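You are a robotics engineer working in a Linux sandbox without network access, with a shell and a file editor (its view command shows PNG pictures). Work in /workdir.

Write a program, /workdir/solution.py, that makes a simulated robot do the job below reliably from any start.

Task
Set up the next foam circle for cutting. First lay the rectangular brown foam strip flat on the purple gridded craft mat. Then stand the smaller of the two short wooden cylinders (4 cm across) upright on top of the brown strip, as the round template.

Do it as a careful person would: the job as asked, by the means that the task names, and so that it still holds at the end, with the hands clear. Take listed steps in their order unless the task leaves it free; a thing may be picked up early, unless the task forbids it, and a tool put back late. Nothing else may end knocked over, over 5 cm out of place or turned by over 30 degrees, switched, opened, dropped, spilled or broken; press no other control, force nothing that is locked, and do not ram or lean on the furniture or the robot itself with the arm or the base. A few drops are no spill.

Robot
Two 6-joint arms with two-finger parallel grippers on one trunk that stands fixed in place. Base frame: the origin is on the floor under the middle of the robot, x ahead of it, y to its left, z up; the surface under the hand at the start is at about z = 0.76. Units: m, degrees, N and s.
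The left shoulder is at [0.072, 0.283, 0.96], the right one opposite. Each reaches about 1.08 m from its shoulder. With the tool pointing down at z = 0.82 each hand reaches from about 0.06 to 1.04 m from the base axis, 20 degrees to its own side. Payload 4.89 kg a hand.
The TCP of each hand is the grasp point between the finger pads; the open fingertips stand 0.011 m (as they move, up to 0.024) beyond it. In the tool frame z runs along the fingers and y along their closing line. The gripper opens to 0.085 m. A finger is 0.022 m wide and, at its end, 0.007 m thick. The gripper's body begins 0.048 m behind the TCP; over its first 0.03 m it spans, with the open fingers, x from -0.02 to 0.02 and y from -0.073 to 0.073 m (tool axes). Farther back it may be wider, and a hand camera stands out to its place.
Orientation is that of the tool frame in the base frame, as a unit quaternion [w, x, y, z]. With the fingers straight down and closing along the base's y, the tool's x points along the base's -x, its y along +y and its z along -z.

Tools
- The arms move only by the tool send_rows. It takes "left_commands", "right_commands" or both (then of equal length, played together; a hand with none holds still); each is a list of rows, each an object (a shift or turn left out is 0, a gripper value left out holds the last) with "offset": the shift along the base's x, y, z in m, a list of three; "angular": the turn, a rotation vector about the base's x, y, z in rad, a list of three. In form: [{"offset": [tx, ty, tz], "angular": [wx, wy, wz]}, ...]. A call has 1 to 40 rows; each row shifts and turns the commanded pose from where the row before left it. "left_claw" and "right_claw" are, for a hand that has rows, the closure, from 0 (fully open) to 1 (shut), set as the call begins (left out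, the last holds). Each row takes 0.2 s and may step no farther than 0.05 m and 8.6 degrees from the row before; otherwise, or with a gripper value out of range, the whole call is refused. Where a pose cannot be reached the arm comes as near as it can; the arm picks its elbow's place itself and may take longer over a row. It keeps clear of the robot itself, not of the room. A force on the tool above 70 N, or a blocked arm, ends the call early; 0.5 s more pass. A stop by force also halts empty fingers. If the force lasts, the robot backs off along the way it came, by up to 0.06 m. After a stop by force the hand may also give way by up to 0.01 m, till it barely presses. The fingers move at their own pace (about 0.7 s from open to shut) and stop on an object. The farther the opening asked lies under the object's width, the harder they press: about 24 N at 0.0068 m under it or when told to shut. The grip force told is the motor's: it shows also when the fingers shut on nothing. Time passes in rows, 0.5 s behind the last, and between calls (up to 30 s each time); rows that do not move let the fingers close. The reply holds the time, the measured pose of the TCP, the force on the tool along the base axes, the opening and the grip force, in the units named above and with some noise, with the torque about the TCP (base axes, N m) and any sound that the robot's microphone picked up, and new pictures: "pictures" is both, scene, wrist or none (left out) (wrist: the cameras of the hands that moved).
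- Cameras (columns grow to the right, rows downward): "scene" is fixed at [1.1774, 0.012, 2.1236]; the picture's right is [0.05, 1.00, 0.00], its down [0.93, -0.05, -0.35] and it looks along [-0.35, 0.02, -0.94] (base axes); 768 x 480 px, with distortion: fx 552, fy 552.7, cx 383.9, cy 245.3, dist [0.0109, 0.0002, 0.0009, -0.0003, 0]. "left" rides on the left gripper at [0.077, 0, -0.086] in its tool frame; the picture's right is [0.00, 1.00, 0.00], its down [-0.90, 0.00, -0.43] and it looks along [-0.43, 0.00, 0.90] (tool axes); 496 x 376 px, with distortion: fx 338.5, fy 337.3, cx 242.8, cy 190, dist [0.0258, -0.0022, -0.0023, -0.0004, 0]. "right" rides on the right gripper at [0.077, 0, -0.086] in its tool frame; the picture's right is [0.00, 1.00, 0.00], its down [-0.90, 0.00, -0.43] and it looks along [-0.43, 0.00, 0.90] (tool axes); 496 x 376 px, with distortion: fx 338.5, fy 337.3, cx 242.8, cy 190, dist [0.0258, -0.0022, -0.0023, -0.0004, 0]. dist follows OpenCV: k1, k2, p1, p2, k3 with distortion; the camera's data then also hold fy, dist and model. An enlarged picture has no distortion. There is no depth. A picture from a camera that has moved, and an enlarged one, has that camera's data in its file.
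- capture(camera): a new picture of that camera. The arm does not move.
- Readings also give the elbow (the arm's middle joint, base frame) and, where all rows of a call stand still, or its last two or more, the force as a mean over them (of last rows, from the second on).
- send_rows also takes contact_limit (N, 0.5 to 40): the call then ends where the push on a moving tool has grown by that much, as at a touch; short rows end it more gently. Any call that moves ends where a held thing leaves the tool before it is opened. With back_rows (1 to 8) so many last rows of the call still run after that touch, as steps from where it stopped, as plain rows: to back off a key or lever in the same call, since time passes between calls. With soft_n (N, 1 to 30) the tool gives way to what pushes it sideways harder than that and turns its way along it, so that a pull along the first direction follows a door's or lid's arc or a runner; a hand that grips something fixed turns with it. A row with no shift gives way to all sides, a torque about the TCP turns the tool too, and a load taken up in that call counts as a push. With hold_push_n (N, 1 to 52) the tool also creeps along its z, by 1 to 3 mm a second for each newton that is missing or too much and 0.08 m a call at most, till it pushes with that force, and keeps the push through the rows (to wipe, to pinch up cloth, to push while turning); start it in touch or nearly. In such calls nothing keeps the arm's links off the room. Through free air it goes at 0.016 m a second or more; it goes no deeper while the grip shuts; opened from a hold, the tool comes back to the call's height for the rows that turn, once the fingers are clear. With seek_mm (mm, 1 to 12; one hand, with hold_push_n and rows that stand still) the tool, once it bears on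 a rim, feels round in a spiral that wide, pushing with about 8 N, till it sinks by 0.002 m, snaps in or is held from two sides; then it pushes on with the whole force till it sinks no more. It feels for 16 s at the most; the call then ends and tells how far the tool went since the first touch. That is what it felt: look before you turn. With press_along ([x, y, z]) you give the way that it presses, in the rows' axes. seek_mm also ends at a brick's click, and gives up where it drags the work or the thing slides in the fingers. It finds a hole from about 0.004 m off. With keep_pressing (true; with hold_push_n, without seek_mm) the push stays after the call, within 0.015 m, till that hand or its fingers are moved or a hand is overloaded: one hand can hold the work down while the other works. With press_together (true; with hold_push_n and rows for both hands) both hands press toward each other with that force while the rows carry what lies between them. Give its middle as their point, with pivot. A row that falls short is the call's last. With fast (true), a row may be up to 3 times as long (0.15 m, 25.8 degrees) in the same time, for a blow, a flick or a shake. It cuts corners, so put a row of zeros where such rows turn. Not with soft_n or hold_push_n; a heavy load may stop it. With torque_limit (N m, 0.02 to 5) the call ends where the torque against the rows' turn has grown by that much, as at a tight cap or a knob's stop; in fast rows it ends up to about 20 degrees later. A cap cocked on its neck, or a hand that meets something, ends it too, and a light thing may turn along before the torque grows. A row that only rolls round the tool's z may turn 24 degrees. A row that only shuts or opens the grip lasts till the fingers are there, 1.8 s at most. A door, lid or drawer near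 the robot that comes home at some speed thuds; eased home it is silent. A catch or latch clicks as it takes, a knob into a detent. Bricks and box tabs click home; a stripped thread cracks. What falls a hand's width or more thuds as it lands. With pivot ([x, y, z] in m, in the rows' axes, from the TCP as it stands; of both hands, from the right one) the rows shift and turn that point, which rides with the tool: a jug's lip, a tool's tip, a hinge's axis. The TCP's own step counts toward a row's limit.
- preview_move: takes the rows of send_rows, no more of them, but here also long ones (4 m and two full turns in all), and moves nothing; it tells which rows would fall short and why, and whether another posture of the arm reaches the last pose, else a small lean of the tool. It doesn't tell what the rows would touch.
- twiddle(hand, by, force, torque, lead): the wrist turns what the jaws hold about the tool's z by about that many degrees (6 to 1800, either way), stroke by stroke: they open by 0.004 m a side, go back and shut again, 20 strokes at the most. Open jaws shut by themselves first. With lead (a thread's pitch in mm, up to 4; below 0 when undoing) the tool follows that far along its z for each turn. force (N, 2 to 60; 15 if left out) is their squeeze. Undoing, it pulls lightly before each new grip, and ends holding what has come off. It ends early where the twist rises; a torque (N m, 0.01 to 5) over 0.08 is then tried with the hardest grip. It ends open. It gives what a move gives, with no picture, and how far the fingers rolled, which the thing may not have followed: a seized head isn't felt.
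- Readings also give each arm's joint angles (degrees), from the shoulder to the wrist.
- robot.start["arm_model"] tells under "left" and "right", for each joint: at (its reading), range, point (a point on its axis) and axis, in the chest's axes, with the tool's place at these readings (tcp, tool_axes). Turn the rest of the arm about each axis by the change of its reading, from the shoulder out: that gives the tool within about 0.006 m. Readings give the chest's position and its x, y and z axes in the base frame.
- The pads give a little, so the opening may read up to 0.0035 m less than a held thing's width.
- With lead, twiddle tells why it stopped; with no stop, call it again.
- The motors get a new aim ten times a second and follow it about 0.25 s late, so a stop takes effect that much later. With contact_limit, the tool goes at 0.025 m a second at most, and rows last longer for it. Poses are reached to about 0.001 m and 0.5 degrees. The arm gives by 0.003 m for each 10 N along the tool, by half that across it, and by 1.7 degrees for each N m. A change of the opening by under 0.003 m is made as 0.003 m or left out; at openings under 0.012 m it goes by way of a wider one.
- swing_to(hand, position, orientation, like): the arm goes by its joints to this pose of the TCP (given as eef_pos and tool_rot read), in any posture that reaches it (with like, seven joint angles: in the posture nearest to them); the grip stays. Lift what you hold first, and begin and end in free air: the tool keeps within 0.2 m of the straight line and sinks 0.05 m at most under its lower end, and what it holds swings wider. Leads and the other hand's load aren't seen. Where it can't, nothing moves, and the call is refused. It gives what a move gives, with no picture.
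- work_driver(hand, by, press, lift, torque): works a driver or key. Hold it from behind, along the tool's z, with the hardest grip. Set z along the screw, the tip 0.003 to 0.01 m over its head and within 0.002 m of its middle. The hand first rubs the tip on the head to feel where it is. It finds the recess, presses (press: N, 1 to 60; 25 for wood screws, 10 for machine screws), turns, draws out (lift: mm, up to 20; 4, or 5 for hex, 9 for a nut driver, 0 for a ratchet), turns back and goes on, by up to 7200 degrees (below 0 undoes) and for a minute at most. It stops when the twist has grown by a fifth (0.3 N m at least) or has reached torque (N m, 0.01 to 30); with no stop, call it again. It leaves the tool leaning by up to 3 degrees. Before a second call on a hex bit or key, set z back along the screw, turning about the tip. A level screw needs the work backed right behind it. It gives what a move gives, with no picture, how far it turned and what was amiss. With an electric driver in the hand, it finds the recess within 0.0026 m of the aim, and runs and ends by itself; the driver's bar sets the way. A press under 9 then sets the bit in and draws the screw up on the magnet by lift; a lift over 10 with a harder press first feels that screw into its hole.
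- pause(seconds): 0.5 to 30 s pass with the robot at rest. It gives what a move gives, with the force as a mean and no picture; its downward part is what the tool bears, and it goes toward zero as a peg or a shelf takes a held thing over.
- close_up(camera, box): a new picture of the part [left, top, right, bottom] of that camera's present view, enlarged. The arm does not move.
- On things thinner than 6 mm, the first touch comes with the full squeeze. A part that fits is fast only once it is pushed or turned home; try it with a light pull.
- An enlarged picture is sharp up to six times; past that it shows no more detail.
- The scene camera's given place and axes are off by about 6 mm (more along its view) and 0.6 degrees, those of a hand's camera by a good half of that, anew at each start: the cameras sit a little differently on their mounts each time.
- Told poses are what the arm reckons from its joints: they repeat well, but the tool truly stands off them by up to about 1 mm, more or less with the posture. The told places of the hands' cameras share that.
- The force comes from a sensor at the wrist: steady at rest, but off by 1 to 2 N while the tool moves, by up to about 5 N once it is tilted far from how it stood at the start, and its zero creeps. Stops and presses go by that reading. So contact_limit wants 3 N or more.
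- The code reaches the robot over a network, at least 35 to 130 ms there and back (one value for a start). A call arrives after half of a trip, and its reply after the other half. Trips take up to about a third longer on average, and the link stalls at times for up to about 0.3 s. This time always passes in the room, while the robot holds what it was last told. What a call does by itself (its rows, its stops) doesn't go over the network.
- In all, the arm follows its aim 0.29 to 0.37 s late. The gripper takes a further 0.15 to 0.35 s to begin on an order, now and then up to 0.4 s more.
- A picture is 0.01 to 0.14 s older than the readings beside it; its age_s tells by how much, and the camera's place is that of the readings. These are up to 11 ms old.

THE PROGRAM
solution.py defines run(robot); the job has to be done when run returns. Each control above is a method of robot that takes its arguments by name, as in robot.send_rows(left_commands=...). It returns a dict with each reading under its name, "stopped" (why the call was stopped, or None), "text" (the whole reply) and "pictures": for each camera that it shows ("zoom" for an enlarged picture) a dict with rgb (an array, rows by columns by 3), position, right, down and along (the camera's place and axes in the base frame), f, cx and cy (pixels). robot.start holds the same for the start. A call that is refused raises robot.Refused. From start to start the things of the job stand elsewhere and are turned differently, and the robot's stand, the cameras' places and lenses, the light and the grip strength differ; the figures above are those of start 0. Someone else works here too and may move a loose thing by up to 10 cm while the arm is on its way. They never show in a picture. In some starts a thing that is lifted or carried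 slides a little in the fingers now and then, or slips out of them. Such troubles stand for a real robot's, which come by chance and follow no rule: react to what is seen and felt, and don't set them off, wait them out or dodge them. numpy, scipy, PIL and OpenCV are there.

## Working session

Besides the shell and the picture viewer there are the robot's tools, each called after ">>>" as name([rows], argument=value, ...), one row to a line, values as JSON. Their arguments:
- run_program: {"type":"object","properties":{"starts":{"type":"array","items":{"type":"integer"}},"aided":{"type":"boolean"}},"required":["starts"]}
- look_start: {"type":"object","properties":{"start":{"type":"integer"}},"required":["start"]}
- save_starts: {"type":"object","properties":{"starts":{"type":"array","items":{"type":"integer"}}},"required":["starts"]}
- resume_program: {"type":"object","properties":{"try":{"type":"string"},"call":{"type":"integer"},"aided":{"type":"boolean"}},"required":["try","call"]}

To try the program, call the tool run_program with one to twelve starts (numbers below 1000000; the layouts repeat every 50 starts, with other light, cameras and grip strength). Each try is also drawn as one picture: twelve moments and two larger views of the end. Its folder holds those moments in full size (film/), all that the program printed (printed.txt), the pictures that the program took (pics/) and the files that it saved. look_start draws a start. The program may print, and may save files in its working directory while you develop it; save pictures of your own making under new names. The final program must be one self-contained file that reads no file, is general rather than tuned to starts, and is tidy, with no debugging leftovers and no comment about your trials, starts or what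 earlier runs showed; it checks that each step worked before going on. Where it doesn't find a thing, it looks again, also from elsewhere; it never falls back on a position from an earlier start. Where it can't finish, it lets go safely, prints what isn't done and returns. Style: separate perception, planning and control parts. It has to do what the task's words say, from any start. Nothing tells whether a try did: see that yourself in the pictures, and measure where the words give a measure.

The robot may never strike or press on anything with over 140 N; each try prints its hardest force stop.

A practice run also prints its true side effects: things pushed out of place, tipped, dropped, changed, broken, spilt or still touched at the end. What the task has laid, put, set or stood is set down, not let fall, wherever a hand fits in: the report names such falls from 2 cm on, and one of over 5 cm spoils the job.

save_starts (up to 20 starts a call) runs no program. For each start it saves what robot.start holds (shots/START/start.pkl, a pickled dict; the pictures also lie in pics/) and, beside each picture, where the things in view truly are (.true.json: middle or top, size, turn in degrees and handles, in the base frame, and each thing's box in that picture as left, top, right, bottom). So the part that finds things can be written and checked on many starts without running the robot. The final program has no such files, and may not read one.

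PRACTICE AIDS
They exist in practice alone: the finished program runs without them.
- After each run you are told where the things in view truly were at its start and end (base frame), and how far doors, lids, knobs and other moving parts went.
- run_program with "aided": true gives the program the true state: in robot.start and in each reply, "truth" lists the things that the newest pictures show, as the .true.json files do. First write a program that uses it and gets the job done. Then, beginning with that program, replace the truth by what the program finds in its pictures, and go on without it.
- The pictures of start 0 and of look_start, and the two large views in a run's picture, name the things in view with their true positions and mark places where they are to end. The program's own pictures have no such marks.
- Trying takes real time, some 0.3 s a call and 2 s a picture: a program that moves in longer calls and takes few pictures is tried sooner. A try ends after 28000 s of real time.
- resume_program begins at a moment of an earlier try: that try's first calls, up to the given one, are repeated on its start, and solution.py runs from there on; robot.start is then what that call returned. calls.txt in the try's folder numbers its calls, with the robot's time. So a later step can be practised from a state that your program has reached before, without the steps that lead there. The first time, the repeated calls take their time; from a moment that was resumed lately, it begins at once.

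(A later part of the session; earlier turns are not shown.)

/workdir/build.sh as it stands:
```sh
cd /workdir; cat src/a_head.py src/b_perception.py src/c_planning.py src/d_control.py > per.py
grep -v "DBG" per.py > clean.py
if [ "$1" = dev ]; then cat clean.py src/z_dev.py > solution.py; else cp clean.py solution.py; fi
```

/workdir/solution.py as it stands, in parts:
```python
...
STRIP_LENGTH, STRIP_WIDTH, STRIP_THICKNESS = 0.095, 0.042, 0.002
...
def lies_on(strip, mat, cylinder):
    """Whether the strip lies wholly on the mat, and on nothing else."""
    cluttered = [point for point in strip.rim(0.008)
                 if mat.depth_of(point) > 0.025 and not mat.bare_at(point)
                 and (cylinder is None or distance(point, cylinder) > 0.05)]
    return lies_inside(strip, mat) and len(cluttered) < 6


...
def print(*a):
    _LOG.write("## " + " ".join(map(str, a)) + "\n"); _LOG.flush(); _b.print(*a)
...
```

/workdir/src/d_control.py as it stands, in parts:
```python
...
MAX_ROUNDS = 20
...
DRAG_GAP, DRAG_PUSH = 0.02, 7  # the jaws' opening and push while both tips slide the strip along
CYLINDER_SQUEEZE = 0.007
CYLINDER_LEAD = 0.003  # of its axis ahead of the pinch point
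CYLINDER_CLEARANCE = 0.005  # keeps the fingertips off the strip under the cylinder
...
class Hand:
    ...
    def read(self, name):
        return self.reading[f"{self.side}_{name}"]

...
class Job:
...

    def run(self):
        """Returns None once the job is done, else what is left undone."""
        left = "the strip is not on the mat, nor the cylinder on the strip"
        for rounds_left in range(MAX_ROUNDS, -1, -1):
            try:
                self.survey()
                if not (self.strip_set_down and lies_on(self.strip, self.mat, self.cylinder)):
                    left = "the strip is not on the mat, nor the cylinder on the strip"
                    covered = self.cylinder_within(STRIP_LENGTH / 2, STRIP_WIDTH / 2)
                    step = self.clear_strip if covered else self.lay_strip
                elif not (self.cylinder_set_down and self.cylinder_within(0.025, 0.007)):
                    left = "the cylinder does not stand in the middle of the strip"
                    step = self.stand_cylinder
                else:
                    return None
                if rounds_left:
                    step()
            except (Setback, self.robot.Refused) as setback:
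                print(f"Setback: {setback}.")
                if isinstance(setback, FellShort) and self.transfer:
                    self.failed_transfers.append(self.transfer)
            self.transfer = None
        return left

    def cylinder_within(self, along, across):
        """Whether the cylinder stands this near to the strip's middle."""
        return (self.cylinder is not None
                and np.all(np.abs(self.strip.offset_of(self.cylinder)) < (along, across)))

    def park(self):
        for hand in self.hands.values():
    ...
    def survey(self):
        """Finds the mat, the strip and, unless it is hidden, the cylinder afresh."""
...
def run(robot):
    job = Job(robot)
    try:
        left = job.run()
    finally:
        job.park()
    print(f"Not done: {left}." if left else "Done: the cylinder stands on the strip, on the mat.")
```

>>> resume_program(try="019_start26", call=70, aided=true)

```text
start 26: the program ran to its end; ended at 128 s after 8 calls; force stops 0; side effects: none; picture: runs/023_start26/film.png
truly, at the start (base frame, m): foam strip middle [0.444, 0.065, 0.761], turned -40.0 degrees; gridded craft mat middle [0.983, -0.042, 0.765], turned -89.0 degrees; small wooden cake tier middle [0.634, 0.241, 0.77], turned 162.0 degrees; green foam scrap middle [0.76, 0.197, 0.765], turned -90.0 degrees; pink foam scrap middle [0.783, 0.18, 0.765], turned -90.0 degrees; pencil middle [0.864, 0.346, 0.763], turned -1.0 degrees; right mouse button middle [0.876, 0.232, 0.776], turned to -0.0 degrees (shut 0.0, open 1.0); scroll wheel middle [0.873, 0.22, 0.777], turned to 0.0 degrees (shut 0.0, open 360.0); left mouse button middle [0.879, 0.208, 0.776], turned to -0.0 degrees (shut 0.0, open 1.0); index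 card middle [0.715, 0.66, 0.761], turned -86.0 degrees; foam strip middle [0.729, -0.385, 0.761], turned -91.0 degrees; floss bobbin middle [0.921, 0.373, 0.763], turned -30.0 degrees; computer mouse middle [0.904, 0.223, 0.776], turned -83.0 degrees
truly, at the end (base frame, m): foam strip middle [0.904, 0.0, 0.767], turned -82.0 degrees; gridded craft mat middle [0.984, -0.042, 0.765], turned -89.0 degrees; small wooden cake tier middle [0.835, -0.011, 0.775], turned 163.0 degrees; punch ram middle [0.74, -0.615, 0.816], slid to 0.0 (shut 0.0, open 0.022); punch lever middle [0.767, -0.615, 0.847], turned to -0.0 degrees (shut 0.0, open 20.0); punch catch drawer middle [0.721, -0.615, 0.769], slid to 0.0 (shut 0.0, open 0.062); index card middle [0.715, 0.66, 0.761], turned -86.0 degrees; circle punch middle [0.755, -0.615, 0.8], turned -90.0 degrees; foam strip middle [0.725, -0.44, 0.761], turned -87.0 degrees; glue dish middle [0.72, -0.745, 0.771], turned -90.0 degrees; foam strip middle [0.729, -0.385, 0.761], turned -91.0 degrees
truly, parts that move: right mouse button turns from 0 (shut) to 1 (open) degrees: -0 at the start, -0 to -0 on the way, -0 at the end; scroll wheel turns from 0 (shut) to 360 (open) degrees: 0 at the start, 0 to 0 on the way, 0 at the end; left mouse button turns from 0 (shut) to 1 (open) degrees: -0 at the start, -0 to -0 on the way, -0 at the end; punch ram slides from 0 (shut) to 22 (open) mm: 0 at the start, 0 to 0 on the way, 0 at the end; punch lever turns from 0 (shut) to 20 (open) degrees: -0 at the start, -0 to -0 on the way, -0 at the end; punch catch drawer slides from 0 (shut) to 62 (open) mm: 0 at the start, 0 to 0 on the way, 0 at the end
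grip 16.6 0.0389
no slip
```

```bash
cd /workdir; python - <<'EOF'
p='src/d_control.py'; s=open(p).read()
a=s.index('    def run(self):\n        """Returns None once')
b=s.index('    def cylinder_within(self')
new='''    def run(self):
        """Returns None once the job is done, else what is left undone."""
        step = self.lay_strip
        for rounds_left in range(MAX_ROUNDS, -1, -1):
            try:
                self.survey()
                step = self.next_step()
                if step is None:
                    return None
                if rounds_left:
                    step()
            except (Setback, self.robot.Refused) as setback:
                print(f"Setback: {setback}.")
                if isinstance(setback, FellShort) and self.transfer:
                    self.failed_transfers.append(self.transfer)
            self.transfer = None
        if step == self.stand_cylinder:
            return "the cylinder does not stand in the middle of the strip"
        return "the strip is not laid on the mat, nor the cylinder stood on it"

    def next_step(self):
        """The first step that is still to do, or None. What merely fell into place is redone."""
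        if not (self.strip_set_down and lies_on(self.strip, self.mat, self.cylinder)):
            covered = self.cylinder_within(STRIP_LENGTH / 2, STRIP_WIDTH / 2)
            return self.clear_strip if covered else self.lay_strip
        if not (self.cylinder_set_down and self.cylinder_within(0.025, 0.007)):
            return self.stand_cylinder
        return None

'''
s=s[:a]+new+s[b:]
assert "CYLINDER_SQUEEZE = 0.007\n" in s
s=s.replace("CYLINDER_SQUEEZE = 0.007\n","CYLINDER_SQUEEZE = 0.005\n")
open(p,'w').write(s)
EOF
sh build.sh; awk 'length>100' solution.py; grep -n -i "DBG\|truth\|open(\|trial\|start [0-9]" solution.py; python - <<'EOF'
import ast,re,collections
src=open('/workdir/solution.py').read(); t=ast.parse(src)
names=[n.name for n in ast.walk(t) if isinstance(n,(ast.FunctionDef,ast.ClassDef))]
names+=[x.id for n in t.body if isinstance(n,ast.Assign) for tg in n.targets for x in ast.walk(tg) if isinstance(x,ast.Name)]
names+=[a.asname or a.name for n in t.body if isinstance(n,(ast.Import,ast.ImportFrom)) for a in n.names]
print('unused:',[n for n in set(names) if len(re.findall(r'\b'+n+r'\b',src))<2]); print(len(src.splitlines()),'lines; triple blanks:',src.count('\n\n\n\n'))
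EOF
sed -n 28,44p solution.py; tail -12 solution.py; md5sum solution.py
```

```text
unused: []
1011 lines; triple blanks: 0
    return float(np.hypot(a[0] - b[0], a[1] - b[1]))


def among(point, others, within):
    return any(distance(point, other) < within for other in others)


# ---------------------------------------------------------------------------------------------
# Perception
# ---------------------------------------------------------------------------------------------

WORK_AREA = np.array([[0.2, -0.75], [1.3, 0.75]])
# Least yellowness and redness that set the strip apart, for colour casts from cold to warm.
BROWNS = ((0.07, 0.3), (0.12, 0.38), (0.18, 0.44), (0.25, 0.48), (0.33, 0.55), (0.42, 0.6))
SIDEWAYS_ERRORS = 0.0004 * np.arange(-22, 23)  # by which a hand's camera may sit off its place


            if overhang > 0.001 * self.cylinder_settings - 0.0005:
                self.cylinder_set_down = False
                raise Setback(f"the cylinder overhangs the strip by {overhang * 1000:.1f} mm")


def run(robot):
    job = Job(robot)
    try:
        left = job.run()
    finally:
        job.park()
    print(f"Not done: {left}." if left else "Done: the cylinder stands on the strip, on the mat.")
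7cf3a8c9e26e00b83ec5fdb9619be06c  solution.py
```

>>> run_program(starts=[1001,1052,1105,1157,1209,1260,1314,1368,1423,1477,1533,1587], aided=false)

```text
start 1001: the program ran to its end; ended at 201 s after 115 calls; force stops 0; side effects: none; picture: runs/024_start1001/film.png
truly, at the start (base frame, m): foam strip middle [0.6, 0.012, 0.761], turned 58.0 degrees; gridded craft mat middle [0.983, -0.041, 0.765], turned -89.0 degrees; small wooden cake tier middle [0.579, -0.14, 0.77], turned 99.0 degrees; foam strip middle [0.729, -0.385, 0.761], turned -91.0 degrees; foam strip middle [0.725, -0.44, 0.761], turned -87.0 degrees; green foam scrap middle [0.76, 0.197, 0.765], turned -90.0 degrees; foam cookie middle [0.815, -0.445, 0.761], turned -90.0 degrees; foam disc middle [0.837, -0.37, 0.765], turned -90.0 degrees; doll plate middle [0.837, -0.37, 0.765], turned -90.0 degrees; punch lever middle [0.767, -0.615, 0.847], turned to -0.0 degrees (shut 0.0, open 20.0); pink foam scrap middle [0.783, 0.18, 0.765], turned -90.0 degrees; punch ram middle [0.74, -0.615, 0.816], slid to 0.0 (shut 0.0, open 0.022); foam cookie middle [0.84, -0.48, 0.761], turned -90.0 degrees; large wooden cake tier middle [0.835, -0.535, 0.77], turned -90.0 degrees; punch catch drawer middle [0.721, -0.615, 0.769], slid to 0.0 (shut 0.0, open 0.062); circle punch middle [0.755, -0.615, 0.8], turned -90.0 degrees
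truly, at the end (base frame, m): foam strip middle [0.922, 0.032, 0.767], turned 80.0 degrees; gridded craft mat middle [0.984, -0.042, 0.765], turned -89.0 degrees; small wooden cake tier middle [0.922, 0.031, 0.778], turned 120.0 degrees; punch ram middle [0.74, -0.615, 0.816], slid to 0.0 (shut 0.0, open 0.022); punch lever middle [0.767, -0.615, 0.847], turned to -0.0 degrees (shut 0.0, open 20.0); punch catch drawer middle [0.721, -0.615, 0.769], slid to 0.0 (shut 0.0, open 0.062); index card middle [0.715, 0.66, 0.761], turned -86.0 degrees; circle punch middle [0.755, -0.615, 0.8], turned -90.0 degrees; foam strip middle [0.725, -0.44, 0.761], turned -87.0 degrees; glue dish middle [0.72, -0.745, 0.771], turned -90.0 degrees; rubber stamp middle [0.73, 0.8, 0.799], turned -80.0 degrees; foam strip middle [0.729, -0.385, 0.761], turned -91.0 degrees
truly, parts that move: punch lever turns from 0 (shut) to 20 (open) degrees: -0 at the start, -0 to -0 on the way, -0 at the end; punch ram slides from 0 (shut) to 22 (open) mm: 0 at the start, 0 to 0 on the way, 0 at the end; punch catch drawer slides from 0 (shut) to 62 (open) mm: 0 at the start, 0 to 0 on the way, 0 at the end; left mouse button turns from 0 (shut) to 1 (open) degrees: -0 at the start, -0 to -0 on the way, -0 at the end; scroll wheel turns from 0 (shut) to 360 (open) degrees: 0 at the start, 0 to 0 on the way, 0 at the end; right mouse button turns from 0 (shut) to 1 (open) degrees: -0 at the start, -0 to -0 on the way, -0 at the end
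Setback: the thing slipped out of the fingers.
Setback: the thing slipped out of the fingers.
Setback: the thing slipped out of the fingers.
Setback: the thing slipped out of the fingers.
Done: the cylinder stands on the strip, on the mat.

start 1052: the program ran to its end; ended at 131 s after 86 calls; force stops 0; side effects: none; picture: runs/024_start1052/film.png
truly, at the start (base frame, m): foam strip middle [0.573, -0.296, 0.761], turned -137.0 degrees; gridded craft mat middle [1.033, -0.042, 0.765], turned -89.0 degrees; small wooden cake tier middle [0.641, -0.124, 0.77], turned -27.0 degrees; green foam scrap middle [0.81, 0.197, 0.765], turned -90.0 degrees; pink foam scrap middle [0.833, 0.18, 0.765], turned -90.0 degrees; scroll wheel middle [0.923, 0.22, 0.777], turned to 0.0 degrees (shut 0.0, open 360.0); left mouse button middle [0.929, 0.208, 0.776], turned to -0.0 degrees (shut 0.0, open 1.0); right mouse button middle [0.926, 0.232, 0.776], turned to -0.0 degrees (shut 0.0, open 1.0); computer mouse middle [0.954, 0.223, 0.776], turned -83.0 degrees; pencil middle [0.914, 0.346, 0.763], turned -1.0 degrees; foam strip middle [0.779, -0.385, 0.761], turned -91.0 degrees; foam strip middle [0.775, -0.44, 0.761], turned -87.0 degrees; floss bobbin middle [0.971, 0.373, 0.763], turned -30.0 degrees; punch lever middle [0.817, -0.615, 0.847], turned to -0.0 degrees (shut 0.0, open 20.0); punch ram middle [0.79, -0.615, 0.816], slid to 0.0 (shut 0.0, open 0.022); foam cookie middle [0.865, -0.445, 0.761], turned -90.0 degrees
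truly, at the end (base frame, m): foam strip middle [0.999, 0.039, 0.767], turned 130.0 degrees; gridded craft mat middle [1.033, -0.042, 0.765], turned -89.0 degrees; small wooden cake tier middle [1.0, 0.039, 0.778], turned -30.0 degrees; punch ram middle [0.79, -0.615, 0.816], slid to 0.0 (shut 0.0, open 0.022); punch lever middle [0.817, -0.615, 0.847], turned to -0.0 degrees (shut 0.0, open 20.0); punch catch drawer middle [0.771, -0.615, 0.769], slid to 0.0 (shut 0.0, open 0.062); index card middle [0.765, 0.66, 0.761], turned -86.0 degrees; circle punch middle [0.805, -0.615, 0.8], turned -90.0 degrees; foam strip middle [0.775, -0.44, 0.761], turned -87.0 degrees; glue dish middle [0.77, -0.745, 0.771], turned -90.0 degrees
truly, parts that move: scroll wheel turns from 0 (shut) to 360 (open) degrees: 0 at the start, 0 to 0 on the way, -0 at the end; left mouse button turns from 0 (shut) to 1 (open) degrees: -0 at the start, -0 to -0 on the way, -0 at the end; right mouse button turns from 0 (shut) to 1 (open) degrees: -0 at the start, -0 to -0 on the way, -0 at the end; punch lever turns from 0 (shut) to 20 (open) degrees: -0 at the start, -0 to -0 on the way, -0 at the end; punch ram slides from 0 (shut) to 22 (open) mm: 0 at the start, 0 to 0 on the way, 0 at the end; punch catch drawer slides from 0 (shut) to 62 (open) mm: 0 at the start, 0 to 0 on the way, 0 at the end
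Setback: the thing slipped out of the fingers.
Setback: the thing slipped out of the fingers.
Done: the cylinder stands on the strip, on the mat.

start 1105: the program ran to its end; ended at 80 s after 49 calls; force stops 0; side effects: none; picture: runs/024_start1105/film.png
truly, at the start (base frame, m): foam strip middle [0.605, -0.131, 0.761], turned -53.0 degrees; gridded craft mat middle [1.033, -0.042, 0.765], turned -89.0 degrees; small wooden cake tier middle [0.685, 0.316, 0.77], turned 81.0 degrees; foam strip middle [0.779, -0.385, 0.761], turned -91.0 degrees; green foam scrap middle [0.81, 0.197, 0.765], turned -90.0 degrees; middle left desk drawer middle [0.621, 0.251, 0.649], slid to 0.0 (shut 0.0, open 0.32); foam strip middle [0.775, -0.44, 0.761], turned -87.0 degrees; pink foam scrap middle [0.833, 0.18, 0.765], turned -90.0 degrees; foam disc middle [0.887, -0.37, 0.765], turned -90.0 degrees; doll plate middle [0.887, -0.37, 0.765], turned -90.0 degrees
truly, at the end (base frame, m): foam strip middle [0.969, 0.001, 0.767], turned 90.0 degrees; gridded craft mat middle [1.033, -0.042, 0.765], turned -89.0 degrees; small wooden cake tier middle [0.969, 0.0, 0.778], turned 48.0 degrees; punch ram middle [0.79, -0.615, 0.816], slid to 0.0 (shut 0.0, open 0.022); punch lever middle [0.817, -0.615, 0.847], turned to -0.0 degrees (shut 0.0, open 20.0); punch catch drawer middle [0.771, -0.615, 0.769], slid to 0.0 (shut 0.0, open 0.062); circle punch middle [0.805, -0.615, 0.8], turned -90.0 degrees; foam strip middle [0.775, -0.44, 0.761], turned -87.0 degrees; glue dish middle [0.77, -0.745, 0.771], turned -90.0 degrees
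truly, parts that move: middle left desk drawer slides from 0 (shut) to 320 (open) mm: 0 at the start, 0 to 0 on the way, 0 at the end; punch ram slides from 0 (shut) to 22 (open) mm: 0 at the start, 0 to 0 on the way, 0 at the end; punch lever turns from 0 (shut) to 20 (open) degrees: -0 at the start, -0 to -0 on the way, -0 at the end; punch catch drawer slides from 0 (shut) to 62 (open) mm: 0 at the start, 0 to 0 on the way, 0 at the end; left mouse button turns from 0 (shut) to 1 (open) degrees: -0 at the start, -0 to -0 on the way, -0 at the end; scroll wheel turns from 0 (shut) to 360 (open) degrees: 0 at the start, 0 to 0 on the way, 0 at the end; right mouse button turns from 0 (shut) to 1 (open) degrees: -0 at the start, -0 to -0 on the way, -0 at the end
Done: the cylinder stands on the strip, on the mat.

start 1157: the program ran to its end; ended at 78 s after 48 calls; force stops 0; side effects: none; picture: runs/024_start1157/film.png
truly, at the start (base frame, m): foam strip middle [0.668, -0.208, 0.761], turned -56.0 degrees; gridded craft mat middle [1.033, -0.041, 0.765], turned -89.0 degrees; small wooden cake tier middle [0.469, -0.035, 0.77], turned 123.0 degrees; foam strip middle [0.775, -0.44, 0.761], turned -87.0 degrees; foam strip middle [0.779, -0.385, 0.761], turned -91.0 degrees; punch lever middle [0.817, -0.615, 0.847], turned to -0.0 degrees (shut 0.0, open 20.0); punch ram middle [0.79, -0.615, 0.816], slid to 0.0 (shut 0.0, open 0.022); foam cookie middle [0.865, -0.445, 0.761], turned -90.0 degrees; punch catch drawer middle [0.771, -0.615, 0.769], slid to 0.0 (shut 0.0, open 0.062); foam disc middle [0.887, -0.37, 0.765], turned -90.0 degrees; doll plate middle [0.887, -0.37, 0.765], turned -90.0 degrees; circle punch middle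 [0.805, -0.615, 0.8], turned -90.0 degrees; foam cookie middle [0.89, -0.48, 0.761], turned -90.0 degrees; large wooden cake tier middle [0.885, -0.535, 0.77], turned -90.0 degrees; green foam scrap middle [0.81, 0.197, 0.765], turned -90.0 degrees; pink foam scrap middle [0.833, 0.18, 0.765], turned -90.0 degrees
truly, at the end (base frame, m): foam strip middle [0.99, 0.028, 0.767], turned -90.0 degrees; gridded craft mat middle [1.034, -0.042, 0.765], turned -89.0 degrees; small wooden cake tier middle [0.989, 0.028, 0.778], turned 118.0 degrees; punch ram middle [0.79, -0.615, 0.816], slid to 0.0 (shut 0.0, open 0.022); punch lever middle [0.817, -0.615, 0.847], turned to -0.0 degrees (shut 0.0, open 20.0); punch catch drawer middle [0.771, -0.615, 0.769], slid to 0.0 (shut 0.0, open 0.062); index card middle [0.765, 0.66, 0.761], turned -86.0 degrees; circle punch middle [0.805, -0.615, 0.8], turned -90.0 degrees; foam strip middle [0.775, -0.44, 0.761], turned -87.0 degrees; glue dish middle [0.77, -0.745, 0.771], turned -90.0 degrees
truly, parts that move: punch lever turns from 0 (shut) to 20 (open) degrees: -0 at the start, -0 to -0 on the way, -0 at the end; punch ram slides from 0 (shut) to 22 (open) mm: 0 at the start, 0 to 0 on the way, 0 at the end; punch catch drawer slides from 0 (shut) to 62 (open) mm: 0 at the start, 0 to 0 on the way, 0 at the end; left mouse button turns from 0 (shut) to 1 (open) degrees: -0 at the start, -0 to -0 on the way, -0 at the end; right mouse button turns from 0 (shut) to 1 (open) degrees: -0 at the start, -0 to -0 on the way, -0 at the end
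Done: the cylinder stands on the strip, on the mat.

start 1209: the program ran to its end; ended at 104 s after 65 calls; force stops 0; side effects: none; picture: runs/024_start1209/film.png
truly, at the start (base frame, m): foam strip middle [0.535, -0.285, 0.761], turned -178.0 degrees; gridded craft mat middle [0.933, -0.041, 0.765], turned -89.0 degrees; small wooden cake tier middle [0.589, 0.22, 0.77], turned -144.0 degrees; green foam scrap middle [0.71, 0.197, 0.765], turned -90.0 degrees; pink foam scrap middle [0.733, 0.18, 0.765], turned -90.0 degrees; foam strip middle [0.679, -0.385, 0.761], turned -91.0 degrees; foam strip middle [0.675, -0.44, 0.761], turned -87.0 degrees; foam disc middle [0.787, -0.37, 0.765], turned -90.0 degrees; doll plate middle [0.787, -0.37, 0.765], turned -90.0 degrees; scroll wheel middle [0.823, 0.22, 0.777], turned to 0.0 degrees (shut 0.0, open 360.0); foam cookie middle [0.765, -0.445, 0.761], turned -90.0 degrees; right mouse button middle [0.826, 0.233, 0.776], turned to -0.0 degrees (shut 0.0, open 1.0); left mouse button middle [0.829, 0.208, 0.776], turned to -0.0 degrees (shut 0.0, open 1.0); punch lever middle [0.717, -0.615, 0.847], turned to -0.0 degrees (shut 0.0, open 20.0); foam cookie middle [0.79, -0.48, 0.761], turned -90.0 degrees; pencil middle [0.813, 0.346, 0.763], turned -1.0 degrees
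truly, at the end (base frame, m): foam strip middle [0.887, 0.033, 0.767], turned -100.0 degrees; gridded craft mat middle [0.934, -0.041, 0.765], turned -89.0 degrees; small wooden cake tier middle [0.887, 0.033, 0.778], turned -162.0 degrees; punch lever middle [0.717, -0.615, 0.847], turned to -0.0 degrees (shut 0.0, open 20.0); punch ram middle [0.69, -0.615, 0.816], slid to 0.0 (shut 0.0, open 0.022); punch catch drawer middle [0.671, -0.615, 0.769], slid to 0.0 (shut 0.0, open 0.062); index card middle [0.665, 0.66, 0.761], turned -86.0 degrees; circle punch middle [0.705, -0.615, 0.8], turned -90.0 degrees; foam strip middle [0.675, -0.44, 0.761], turned -87.0 degrees; glue dish middle [0.67, -0.745, 0.771], turned -90.0 degrees; rubber stamp middle [0.68, 0.8, 0.799], turned -80.0 degrees; foam strip middle [0.679, -0.385, 0.761], turned -91.0 degrees; large wooden cake tier middle [0.785, -0.535, 0.77], turned -90.0 degrees; foam cookie middle [0.765, -0.445, 0.761], turned -90.0 degrees; foam cookie middle [0.79, -0.48, 0.761], turned -90.0 degrees
truly, parts that move: scroll wheel turns from 0 (shut) to 360 (open) degrees: 0 at the start, 0 to 0 on the way, 0 at the end; right mouse button turns from 0 (shut) to 1 (open) degrees: -0 at the start, -0 to -0 on the way, -0 at the end; left mouse button turns from 0 (shut) to 1 (open) degrees: -0 at the start, -0 to -0 on the way, -0 at the end; punch lever turns from 0 (shut) to 20 (open) degrees: -0 at the start, -0 to -0 on the way, -0 at the end; punch ram slides from 0 (shut) to 22 (open) mm: 0 at the start, 0 to 0 on the way, 0 at the end; punch catch drawer slides from 0 (shut) to 62 (open) mm: 0 at the start, 0 to 0 on the way, 0 at the end; right desk drawer slides from 0 (shut) to 320 (open) mm: 0 at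 the start, 0 to 0 on the way, 0 at the end; middle right desk drawer slides from 0 (shut) to 320 (open) mm: 0 at the start, 0 to 0 on the way, 0 at the end
Setback: the thing slipped out of the fingers.
Done: the cylinder stands on the strip, on the mat.

start 1260: the program ran to its end; ended at 80 s after 52 calls; force stops 0; side effects: none; picture: runs/024_start1260/film.png
truly, at the start (base frame, m): foam strip middle [0.561, -0.062, 0.761], turned -147.0 degrees; gridded craft mat middle [0.934, 0.008, 0.765], turned -89.0 degrees; small wooden cake tier middle [0.391, 0.292, 0.77], turned -119.0 degrees; foam strip middle [0.679, -0.335, 0.761], turned -91.0 degrees; foam strip middle [0.675, -0.39, 0.761], turned -87.0 degrees; green foam scrap middle [0.71, 0.247, 0.765], turned -90.0 degrees; foam disc middle [0.787, -0.32, 0.765], turned -90.0 degrees; doll plate middle [0.787, -0.32, 0.765], turned -90.0 degrees; pink foam scrap middle [0.733, 0.23, 0.765], turned -90.0 degrees; pencil middle [0.814, 0.396, 0.763], turned -1.0 degrees; foam cookie middle [0.765, -0.395, 0.761], turned -90.0 degrees; right mouse button middle [0.826, 0.282, 0.776], turned to -0.0 degrees (shut 0.0, open 1.0); scroll wheel middle [0.823, 0.27, 0.777], turned to 0.0 degrees (shut 0.0, open 360.0); left mouse button middle [0.829, 0.258, 0.776], turned to -0.0 degrees (shut 0.0, open 1.0); foam disc middle [0.875, -0.32, 0.765], turned -90.0 degrees; doll plate middle [0.875, -0.32, 0.765], turned -90.0 degrees
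truly, at the end (base frame, m): foam strip middle [0.874, 0.057, 0.767], turned -100.0 degrees; gridded craft mat middle [0.934, 0.008, 0.765], turned -89.0 degrees; small wooden cake tier middle [0.874, 0.057, 0.778], turned 122.0 degrees; punch lever middle [0.717, -0.565, 0.847], turned to -0.0 degrees (shut 0.0, open 20.0); punch ram middle [0.69, -0.565, 0.816], slid to 0.0 (shut 0.0, open 0.022); punch catch drawer middle [0.671, -0.565, 0.769], slid to 0.0 (shut 0.0, open 0.062); circle punch middle [0.705, -0.565, 0.8], turned -90.0 degrees; glue dish middle [0.67, -0.695, 0.771], turned -90.0 degrees; index card middle [0.665, 0.71, 0.761], turned -86.0 degrees; foam strip middle [0.675, -0.39, 0.761], turned -87.0 degrees; large wooden cake tier middle [0.785, -0.485, 0.77], turned -90.0 degrees; rubber stamp middle [0.68, 0.85, 0.799], turned -80.0 degrees; foam strip middle [0.679, -0.335, 0.761], turned -91.0 degrees; foam cookie middle [0.765, -0.395, 0.761], turned -90.0 degrees
truly, parts that move: right mouse button turns from 0 (shut) to 1 (open) degrees: -0 at the start, -0 to -0 on the way, -0 at the end; scroll wheel turns from 0 (shut) to 360 (open) degrees: 0 at the start, 0 to 0 on the way, 0 at the end; left mouse button turns from 0 (shut) to 1 (open) degrees: -0 at the start, -0 to -0 on the way, -0 at the end; punch lever turns from 0 (shut) to 20 (open) degrees: -0 at the start, -0 to -0 on the way, -0 at the end; punch ram slides from 0 (shut) to 22 (open) mm: 0 at the start, 0 to 0 on the way, 0 at the end; punch catch drawer slides from 0 (shut) to 62 (open) mm: 0 at the start, 0 to 0 on the way, 0 at the end
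Done: the cylinder stands on the strip, on the mat.

start 1314: the program ran to its end; ended at 110 s after 65 calls; force stops 0; side effects: none; picture: runs/024_start1314/film.png
truly, at the start (base frame, m): foam strip middle [0.432, -0.087, 0.761], turned -65.0 degrees; gridded craft mat middle [0.983, -0.042, 0.765], turned -89.0 degrees; small wooden cake tier middle [0.561, -0.07, 0.77], turned 110.0 degrees; foam strip middle [0.729, -0.385, 0.761], turned -91.0 degrees; green foam scrap middle [0.76, 0.197, 0.765], turned -90.0 degrees; foam strip middle [0.725, -0.44, 0.761], turned -87.0 degrees; pink foam scrap middle [0.783, 0.18, 0.765], turned -90.0 degrees; foam disc middle [0.837, -0.37, 0.765], turned -90.0 degrees; doll plate middle [0.837, -0.37, 0.765], turned -90.0 degrees; foam cookie middle [0.815, -0.445, 0.761], turned -90.0 degrees; scroll wheel middle [0.873, 0.22, 0.777], turned to 0.0 degrees (shut 0.0, open 360.0); right mouse button middle [0.876, 0.232, 0.776], turned to -0.0 degrees (shut 0.0, open 1.0); left mouse button middle [0.879, 0.208, 0.776], turned to -0.0 degrees (shut 0.0, open 1.0); pencil middle [0.864, 0.346, 0.763], turned -1.0 degrees; foam cookie middle [0.84, -0.48, 0.761], turned -90.0 degrees; computer mouse middle [0.904, 0.223, 0.776], turned -83.0 degrees
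truly, at the end (base frame, m): foam strip middle [0.917, 0.006, 0.767], turned -80.0 degrees; gridded craft mat middle [0.984, -0.042, 0.765], turned -89.0 degrees; small wooden cake tier middle [0.917, 0.006, 0.778], turned 115.0 degrees; punch ram middle [0.74, -0.615, 0.816], slid to 0.0 (shut 0.0, open 0.022); punch lever middle [0.767, -0.615, 0.847], turned to -0.0 degrees (shut 0.0, open 20.0); punch catch drawer middle [0.721, -0.615, 0.769], slid to 0.0 (shut 0.0, open 0.062); circle punch middle [0.755, -0.615, 0.8], turned -90.0 degrees; foam strip middle [0.725, -0.44, 0.761], turned -87.0 degrees; glue dish middle [0.72, -0.745, 0.771], turned -90.0 degrees; foam strip middle [0.729, -0.385, 0.761], turned -91.0 degrees
truly, parts that move: scroll wheel turns from 0 (shut) to 360 (open) degrees: 0 at the start, 0 to 0 on the way, 0 at the end; right mouse button turns from 0 (shut) to 1 (open) degrees: -0 at the start, -0 to -0 on the way, -0 at the end; left mouse button turns from 0 (shut) to 1 (open) degrees: -0 at the start, -0 to -0 on the way, -0 at the end; punch catch drawer slides from 0 (shut) to 62 (open) mm: 0 at the start, 0 to 0 on the way, 0 at the end; punch ram slides from 0 (shut) to 22 (open) mm: 0 at the start, 0 to 0 on the way, 0 at the end; punch lever turns from 0 (shut) to 20 (open) degrees: -0 at the start, -0 to -0 on the way, -0 at the end
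Setback: the thing slipped out of the fingers.
Done: the cylinder stands on the strip, on the mat.

start 1368: the program ran to its end; ended at 209 s after 129 calls; force stops 0; side effects: none; picture: runs/024_start1368/film.png
truly, at the start (base frame, m): foam strip middle [0.422, 0.061, 0.761], turned -157.0 degrees; gridded craft mat middle [0.984, 0.008, 0.765], turned -89.0 degrees; small wooden cake tier middle [0.408, 0.304, 0.77], turned -100.0 degrees; foam strip middle [0.729, -0.335, 0.761], turned -91.0 degrees; green foam scrap middle [0.76, 0.247, 0.765], turned -90.0 degrees; pink foam scrap middle [0.783, 0.23, 0.765], turned -90.0 degrees; foam strip middle [0.725, -0.39, 0.761], turned -87.0 degrees; pencil middle [0.864, 0.396, 0.763], turned -1.0 degrees; foam disc middle [0.837, -0.32, 0.765], turned -90.0 degrees; doll plate middle [0.837, -0.32, 0.765], turned -90.0 degrees; index card middle [0.715, 0.71, 0.761], turned -86.0 degrees
truly, at the end (base frame, m): foam strip middle [0.928, -0.068, 0.767], turned 91.0 degrees; gridded craft mat middle [0.983, 0.008, 0.765], turned -89.0 degrees; small wooden cake tier middle [0.927, -0.069, 0.778], turned -152.0 degrees; punch ram middle [0.74, -0.565, 0.816], slid to 0.0 (shut 0.0, open 0.022); punch lever middle [0.767, -0.565, 0.847], turned to -0.0 degrees (shut 0.0, open 20.0); punch catch drawer middle [0.721, -0.565, 0.769], slid to 0.0 (shut 0.0, open 0.062); glue dish middle [0.72, -0.695, 0.771], turned -90.0 degrees; circle punch middle [0.755, -0.565, 0.8], turned -90.0 degrees; foam strip middle [0.725, -0.39, 0.761], turned -87.0 degrees
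truly, parts that move: punch ram slides from 0 (shut) to 22 (open) mm: 0 at the start, 0 to 0 on the way, 0 at the end; punch lever turns from 0 (shut) to 20 (open) degrees: -0 at the start, -0 to -0 on the way, -0 at the end; punch catch drawer slides from 0 (shut) to 62 (open) mm: 0 at the start, 0 to 0 on the way, 0 at the end; left mouse button turns from 0 (shut) to 1 (open) degrees: -0 at the start, -0 to -0 on the way, -0 at the end; right mouse button turns from 0 (shut) to 1 (open) degrees: -0 at the start, -0 to -0 on the way, -0 at the end; scroll wheel turns from 0 (shut) to 360 (open) degrees: 0 at the start, 0 to 0 on the way, 0 at the end; middle left desk drawer slides from 0 (shut) to 320 (open) mm: 0 at the start, 0 to 0 on the way, 0 at the end
Setback: the thing slipped out of the fingers.
Setback: the thing slipped out of the fingers.
Setback: the thing slipped out of the fingers.
Setback: the thing slipped out of the fingers.
Setback: the thing slipped out of the fingers.
Done: the cylinder stands on the strip, on the mat.

start 1423: the program ran to its end; ended at 110 s after 65 calls; force stops 0; side effects: none; picture: runs/024_start1423/film.png
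truly, at the start (base frame, m): foam strip middle [0.598, -0.168, 0.761], turned 100.0 degrees; gridded craft mat middle [0.933, -0.041, 0.765], turned -89.0 degrees; small wooden cake tier middle [0.508, -0.086, 0.77], turned -136.0 degrees; foam strip middle [0.675, -0.44, 0.761], turned -87.0 degrees; foam strip middle [0.679, -0.385, 0.761], turned -91.0 degrees; punch lever middle [0.717, -0.615, 0.847], turned to -0.0 degrees (shut 0.0, open 20.0); foam cookie middle [0.765, -0.445, 0.761], turned -90.0 degrees; punch ram middle [0.69, -0.615, 0.816], slid to 0.0 (shut 0.0, open 0.022); foam disc middle [0.787, -0.37, 0.765], turned -90.0 degrees; doll plate middle [0.787, -0.37, 0.765], turned -90.0 degrees; foam cookie middle [0.79, -0.48, 0.761], turned -90.0 degrees; large wooden cake tier middle [0.785, -0.535, 0.77], turned -90.0 degrees; circle punch middle [0.705, -0.615, 0.8], turned -90.0 degrees; green foam scrap middle [0.71, 0.197, 0.765], turned -90.0 degrees; punch catch drawer middle [0.671, -0.615, 0.769], slid to 0.0 (shut 0.0, open 0.062); pink foam scrap middle [0.733, 0.18, 0.765], turned -90.0 degrees
truly, at the end (base frame, m): foam strip middle [0.862, -0.11, 0.767], turned -100.0 degrees; gridded craft mat middle [0.934, -0.042, 0.765], turned -89.0 degrees; small wooden cake tier middle [0.862, -0.109, 0.778], turned -124.0 degrees; punch lever middle [0.717, -0.615, 0.847], turned to -0.0 degrees (shut 0.0, open 20.0); punch ram middle [0.69, -0.615, 0.816], slid to 0.0 (shut 0.0, open 0.022); punch catch drawer middle [0.671, -0.615, 0.769], slid to 0.0 (shut 0.0, open 0.062); index card middle [0.665, 0.66, 0.761], turned -86.0 degrees; circle punch middle [0.705, -0.615, 0.8], turned -90.0 degrees; foam strip middle [0.675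, -0.44, 0.761], turned -87.0 degrees; glue dish middle [0.67, -0.745, 0.771], turned -90.0 degrees; rubber stamp middle [0.68, 0.8, 0.799], turned -80.0 degrees; foam strip middle [0.679, -0.385, 0.761], turned -91.0 degrees; large wooden cake tier middle [0.785, -0.535, 0.77], turned -90.0 degrees; foam cookie middle [0.765, -0.445, 0.761], turned -90.0 degrees; foam cookie middle [0.79, -0.48, 0.761], turned -90.0 degrees
truly, parts that move: punch lever turns from 0 (shut) to 20 (open) degrees: -0 at the start, -0 to -0 on the way, -0 at the end; punch ram slides from 0 (shut) to 22 (open) mm: 0 at the start, 0 to 0 on the way, 0 at the end; punch catch drawer slides from 0 (shut) to 62 (open) mm: 0 at the start, 0 to 0 on the way, 0 at the end; left mouse button turns from 0 (shut) to 1 (open) degrees: -0 at the start, -0 to -0 on the way, -0 at the end; scroll wheel turns from 0 (shut) to 360 (open) degrees: 0 at the start, 0 to 0 on the way, 0 at the end; right mouse button turns from 0 (shut) to 1 (open) degrees: -0 at the start, -0 to -0 on the way, -0 at the end
Setback: the thing slipped out of the fingers.
Done: the cylinder stands on the strip, on the mat.

start 1477: the program ran to its end; ended at 159 s after 101 calls; force stops 0; side effects: none; picture: runs/024_start1477/film.png
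truly, at the start (base frame, m): foam strip middle [0.379, -0.323, 0.761], turned -47.0 degrees; gridded craft mat middle [0.933, -0.092, 0.765], turned -89.0 degrees; small wooden cake tier middle [0.434, 0.193, 0.77], turned 122.0 degrees; green foam scrap middle [0.71, 0.147, 0.765], turned -90.0 degrees; pink foam scrap middle [0.733, 0.13, 0.765], turned -90.0 degrees; foam strip middle [0.679, -0.435, 0.761], turned -91.0 degrees; foam strip middle [0.675, -0.49, 0.761], turned -87.0 degrees; scroll wheel middle [0.823, 0.17, 0.777], turned to 0.0 degrees (shut 0.0, open 360.0); left mouse button middle [0.829, 0.158, 0.776], turned to -0.0 degrees (shut 0.0, open 1.0); right mouse button middle [0.826, 0.182, 0.776], turned to -0.0 degrees (shut 0.0, open 1.0); computer mouse middle [0.854, 0.173, 0.776], turned -83.0 degrees; foam disc middle [0.787, -0.42, 0.765], turned -90.0 degrees; doll plate middle [0.787, -0.42, 0.765], turned -90.0 degrees; foam cookie middle [0.765, -0.495, 0.761], turned -90.0 degrees; pencil middle [0.814, 0.296, 0.763], turned -1.0 degrees; foam cookie middle [0.79, -0.53, 0.761], turned -90.0 degrees
truly, at the end (base frame, m): foam strip middle [0.895, -0.02, 0.767], turned 79.0 degrees; gridded craft mat middle [0.933, -0.092, 0.765], turned -89.0 degrees; small wooden cake tier middle [0.895, -0.02, 0.778], turned 102.0 degrees; punch lever middle [0.717, -0.665, 0.847], turned to -0.0 degrees (shut 0.0, open 20.0); punch ram middle [0.69, -0.665, 0.816], slid to 0.0 (shut 0.0, open 0.022); index card middle [0.665, 0.61, 0.761], turned -86.0 degrees; punch catch drawer middle [0.671, -0.665, 0.769], slid to 0.0 (shut 0.0, open 0.062); foam strip middle [0.675, -0.49, 0.761], turned -87.0 degrees; circle punch middle [0.705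, -0.665, 0.8], turned -90.0 degrees; rubber stamp middle [0.68, 0.75, 0.799], turned -80.0 degrees; foam strip middle [0.679, -0.435, 0.761], turned -91.0 degrees; glue dish middle [0.67, -0.795, 0.771], turned -90.0 degrees; large wooden cake tier middle [0.785, -0.585, 0.77], turned -90.0 degrees; foam cookie middle [0.765, -0.495, 0.761], turned -90.0 degrees; foam cookie middle [0.79, -0.53, 0.761], turned -90.0 degrees; left desk drawer middle [0.521, 0.704, 0.649], slid to 0.0 (shut 0.0, open 0.32)
truly, parts that move: scroll wheel turns from 0 (shut) to 360 (open) degrees: 0 at the start, 0 to 0 on the way, 0 at the end; left mouse button turns from 0 (shut) to 1 (open) degrees: -0 at the start, -0 to -0 on the way, -0 at the end; right mouse button turns from 0 (shut) to 1 (open) degrees: -0 at the start, -0 to -0 on the way, -0 at the end; punch lever turns from 0 (shut) to 20 (open) degrees: -0 at the start, -0 to -0 on the way, -0 at the end; punch catch drawer slides from 0 (shut) to 62 (open) mm: 0 at the start, 0 to 0 on the way, 0 at the end; left desk drawer slides from 0 (shut) to 320 (open) mm: 0 at the start, 0 to 0 on the way, 0 at the end; punch ram slides from 0 (shut) to 22 (open) mm: 0 at the start, 0 to 0 on the way, 0 at the end; middle right desk drawer slides from 0 (shut) to 320 (open) mm: 0 at the start, 0 to 0 on the way, 0 at the end
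Setback: the thing slipped out of the fingers.
Setback: the fingers did not close on the thing.
Done: the cylinder stands on the strip, on the mat.

start 1533: the program ran to its end; ended at 83 s after 54 calls; force stops 0; side effects: none; picture: runs/024_start1533/film.png
truly, at the start (base frame, m): foam strip middle [0.505, -0.322, 0.761], turned -8.0 degrees; gridded craft mat middle [0.983, -0.042, 0.765], turned -89.0 degrees; small wooden cake tier middle [0.485, 0.079, 0.77], turned -68.0 degrees; foam strip middle [0.729, -0.385, 0.761], turned -91.0 degrees; foam strip middle [0.725, -0.44, 0.761], turned -87.0 degrees; foam cookie middle [0.815, -0.445, 0.761], turned -90.0 degrees; foam disc middle [0.837, -0.37, 0.765], turned -90.0 degrees; doll plate middle [0.837, -0.37, 0.765], turned -90.0 degrees; punch lever middle [0.767, -0.615, 0.847], turned to -0.0 degrees (shut 0.0, open 20.0); punch ram middle [0.74, -0.615, 0.816], slid to 0.0 (shut 0.0, open 0.022); green foam scrap middle [0.76, 0.197, 0.765], turned -90.0 degrees; foam cookie middle [0.84, -0.48, 0.761], turned -90.0 degrees; pink foam scrap middle [0.783, 0.18, 0.765], turned -90.0 degrees; large wooden cake tier middle [0.835, -0.535, 0.77], turned -90.0 degrees; punch catch drawer middle [0.721, -0.615, 0.769], slid to 0.0 (shut 0.0, open 0.062); circle punch middle [0.755, -0.615, 0.8], turned -90.0 degrees
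truly, at the end (base frame, m): foam strip middle [0.925, 0.015, 0.767], turned 79.0 degrees; gridded craft mat middle [0.984, -0.042, 0.765], turned -89.0 degrees; small wooden cake tier middle [0.924, 0.016, 0.778], turned -70.0 degrees; punch ram middle [0.74, -0.615, 0.816], slid to 0.0 (shut 0.0, open 0.022); punch lever middle [0.767, -0.615, 0.847], turned to -0.0 degrees (shut 0.0, open 20.0); punch catch drawer middle [0.721, -0.615, 0.769], slid to 0.0 (shut 0.0, open 0.062); circle punch middle [0.755, -0.615, 0.8], turned -90.0 degrees; foam strip middle [0.725, -0.44, 0.761], turned -87.0 degrees; foam strip middle [0.729, -0.385, 0.761], turned -91.0 degrees
truly, parts that move: punch lever turns from 0 (shut) to 20 (open) degrees: -0 at the start, -0 to -0 on the way, -0 at the end; punch ram slides from 0 (shut) to 22 (open) mm: 0 at the start, 0 to 0 on the way, 0 at the end; punch catch drawer slides from 0 (shut) to 62 (open) mm: 0 at the start, 0 to 0 on the way, 0 at the end; left mouse button turns from 0 (shut) to 1 (open) degrees: -0 at the start, -0 to -0 on the way, -0 at the end; scroll wheel turns from 0 (shut) to 360 (open) degrees: 0 at the start, 0 to 0 on the way, 0 at the end; right mouse button turns from 0 (shut) to 1 (open) degrees: -0 at the start, -0 to -0 on the way, -0 at the end
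Done: the cylinder stands on the strip, on the mat.

start 1587: the program ran to its end; ended at 114 s after 66 calls; force stops 0; side effects: none; picture: runs/024_start1587/film.png
truly, at the start (base frame, m): foam strip middle [0.572, -0.232, 0.761], turned -105.0 degrees; gridded craft mat middle [1.033, -0.042, 0.765], turned -89.0 degrees; small wooden cake tier middle [0.47, 0.194, 0.77], turned 115.0 degrees; green foam scrap middle [0.81, 0.197, 0.765], turned -90.0 degrees; pink foam scrap middle [0.833, 0.18, 0.765], turned -90.0 degrees; middle left desk drawer middle [0.621, 0.251, 0.649], slid to 0.0 (shut 0.0, open 0.32); foam strip middle [0.779, -0.385, 0.761], turned -91.0 degrees; foam strip middle [0.775, -0.44, 0.761], turned -87.0 degrees; scroll wheel middle [0.923, 0.22, 0.777], turned to 0.0 degrees (shut 0.0, open 360.0); left mouse button middle [0.929, 0.208, 0.776], turned to -0.0 degrees (shut 0.0, open 1.0); right mouse button middle [0.926, 0.232, 0.776], turned to -0.0 degrees (shut 0.0, open 1.0); middle right desk drawer middle [0.621, -0.251, 0.649], slid to 0.0 (shut 0.0, open 0.32); pencil middle [0.914, 0.346, 0.763], turned -1.0 degrees; computer mouse middle [0.954, 0.223, 0.776], turned -83.0 degrees; foam disc middle [0.887, -0.37, 0.765], turned -90.0 degrees; doll plate middle [0.887, -0.37, 0.765], turned -90.0 degrees
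truly, at the end (base frame, m): foam strip middle [0.967, 0.013, 0.767], turned -90.0 degrees; gridded craft mat middle [1.033, -0.042, 0.765], turned -89.0 degrees; small wooden cake tier middle [0.967, 0.013, 0.778], turned 47.0 degrees; punch ram middle [0.79, -0.615, 0.816], slid to 0.0 (shut 0.0, open 0.022); punch lever middle [0.817, -0.615, 0.847], turned to -0.0 degrees (shut 0.0, open 20.0); punch catch drawer middle [0.771, -0.615, 0.769], slid to 0.0 (shut 0.0, open 0.062); index card middle [0.765, 0.66, 0.761], turned -86.0 degrees; circle punch middle [0.805, -0.615, 0.8], turned -90.0 degrees; foam strip middle [0.775, -0.44, 0.761], turned -87.0 degrees; glue dish middle [0.77, -0.745, 0.771], turned -90.0 degrees
truly, parts that move: middle left desk drawer slides from 0 (shut) to 320 (open) mm: 0 at the start, 0 to 0 on the way, 0 at the end; scroll wheel turns from 0 (shut) to 360 (open) degrees: 0 at the start, 0 to 0 on the way, -0 at the end; left mouse button turns from 0 (shut) to 1 (open) degrees: -0 at the start, -0 to -0 on the way, -0 at the end; right mouse button turns from 0 (shut) to 1 (open) degrees: -0 at the start, -0 to -0 on the way, -0 at the end; middle right desk drawer slides from 0 (shut) to 320 (open) mm: 0 at the start, 0 to 0 on the way, 0 at the end; punch lever turns from 0 (shut) to 20 (open) degrees: -0 at the start, -0 to -0 on the way, -0 at the end; punch ram slides from 0 (shut) to 22 (open) mm: 0 at the start, 0 to 0 on the way, 0 at the end; punch catch drawer slides from 0 (shut) to 62 (open) mm: 0 at the start, 0 to 0 on the way, 0 at the end
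Setback: the thing slipped out of the fingers.
Done: the cylinder stands on the strip, on the mat.
```

View /workdir/runs/024_start1368/film.png

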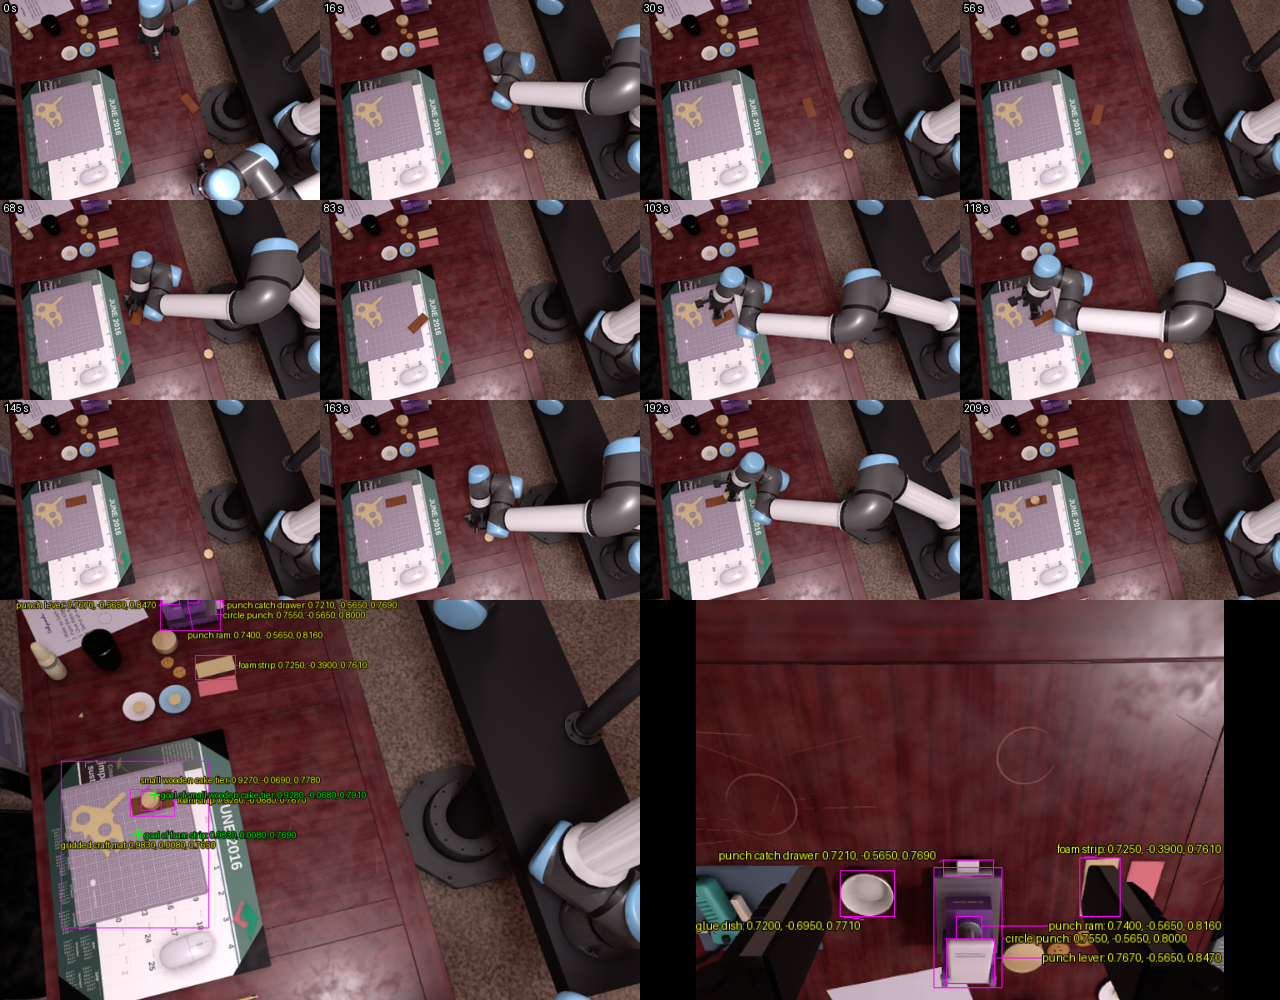

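```bash
cd /workdir; md5sum solution.py runs/024_start1368/solution.py
```

```text
7cf3a8c9e26e00b83ec5fdb9619be06c  solution.py
7cf3a8c9e26e00b83ec5fdb9619be06c  runs/024_start1368/solution.py
```

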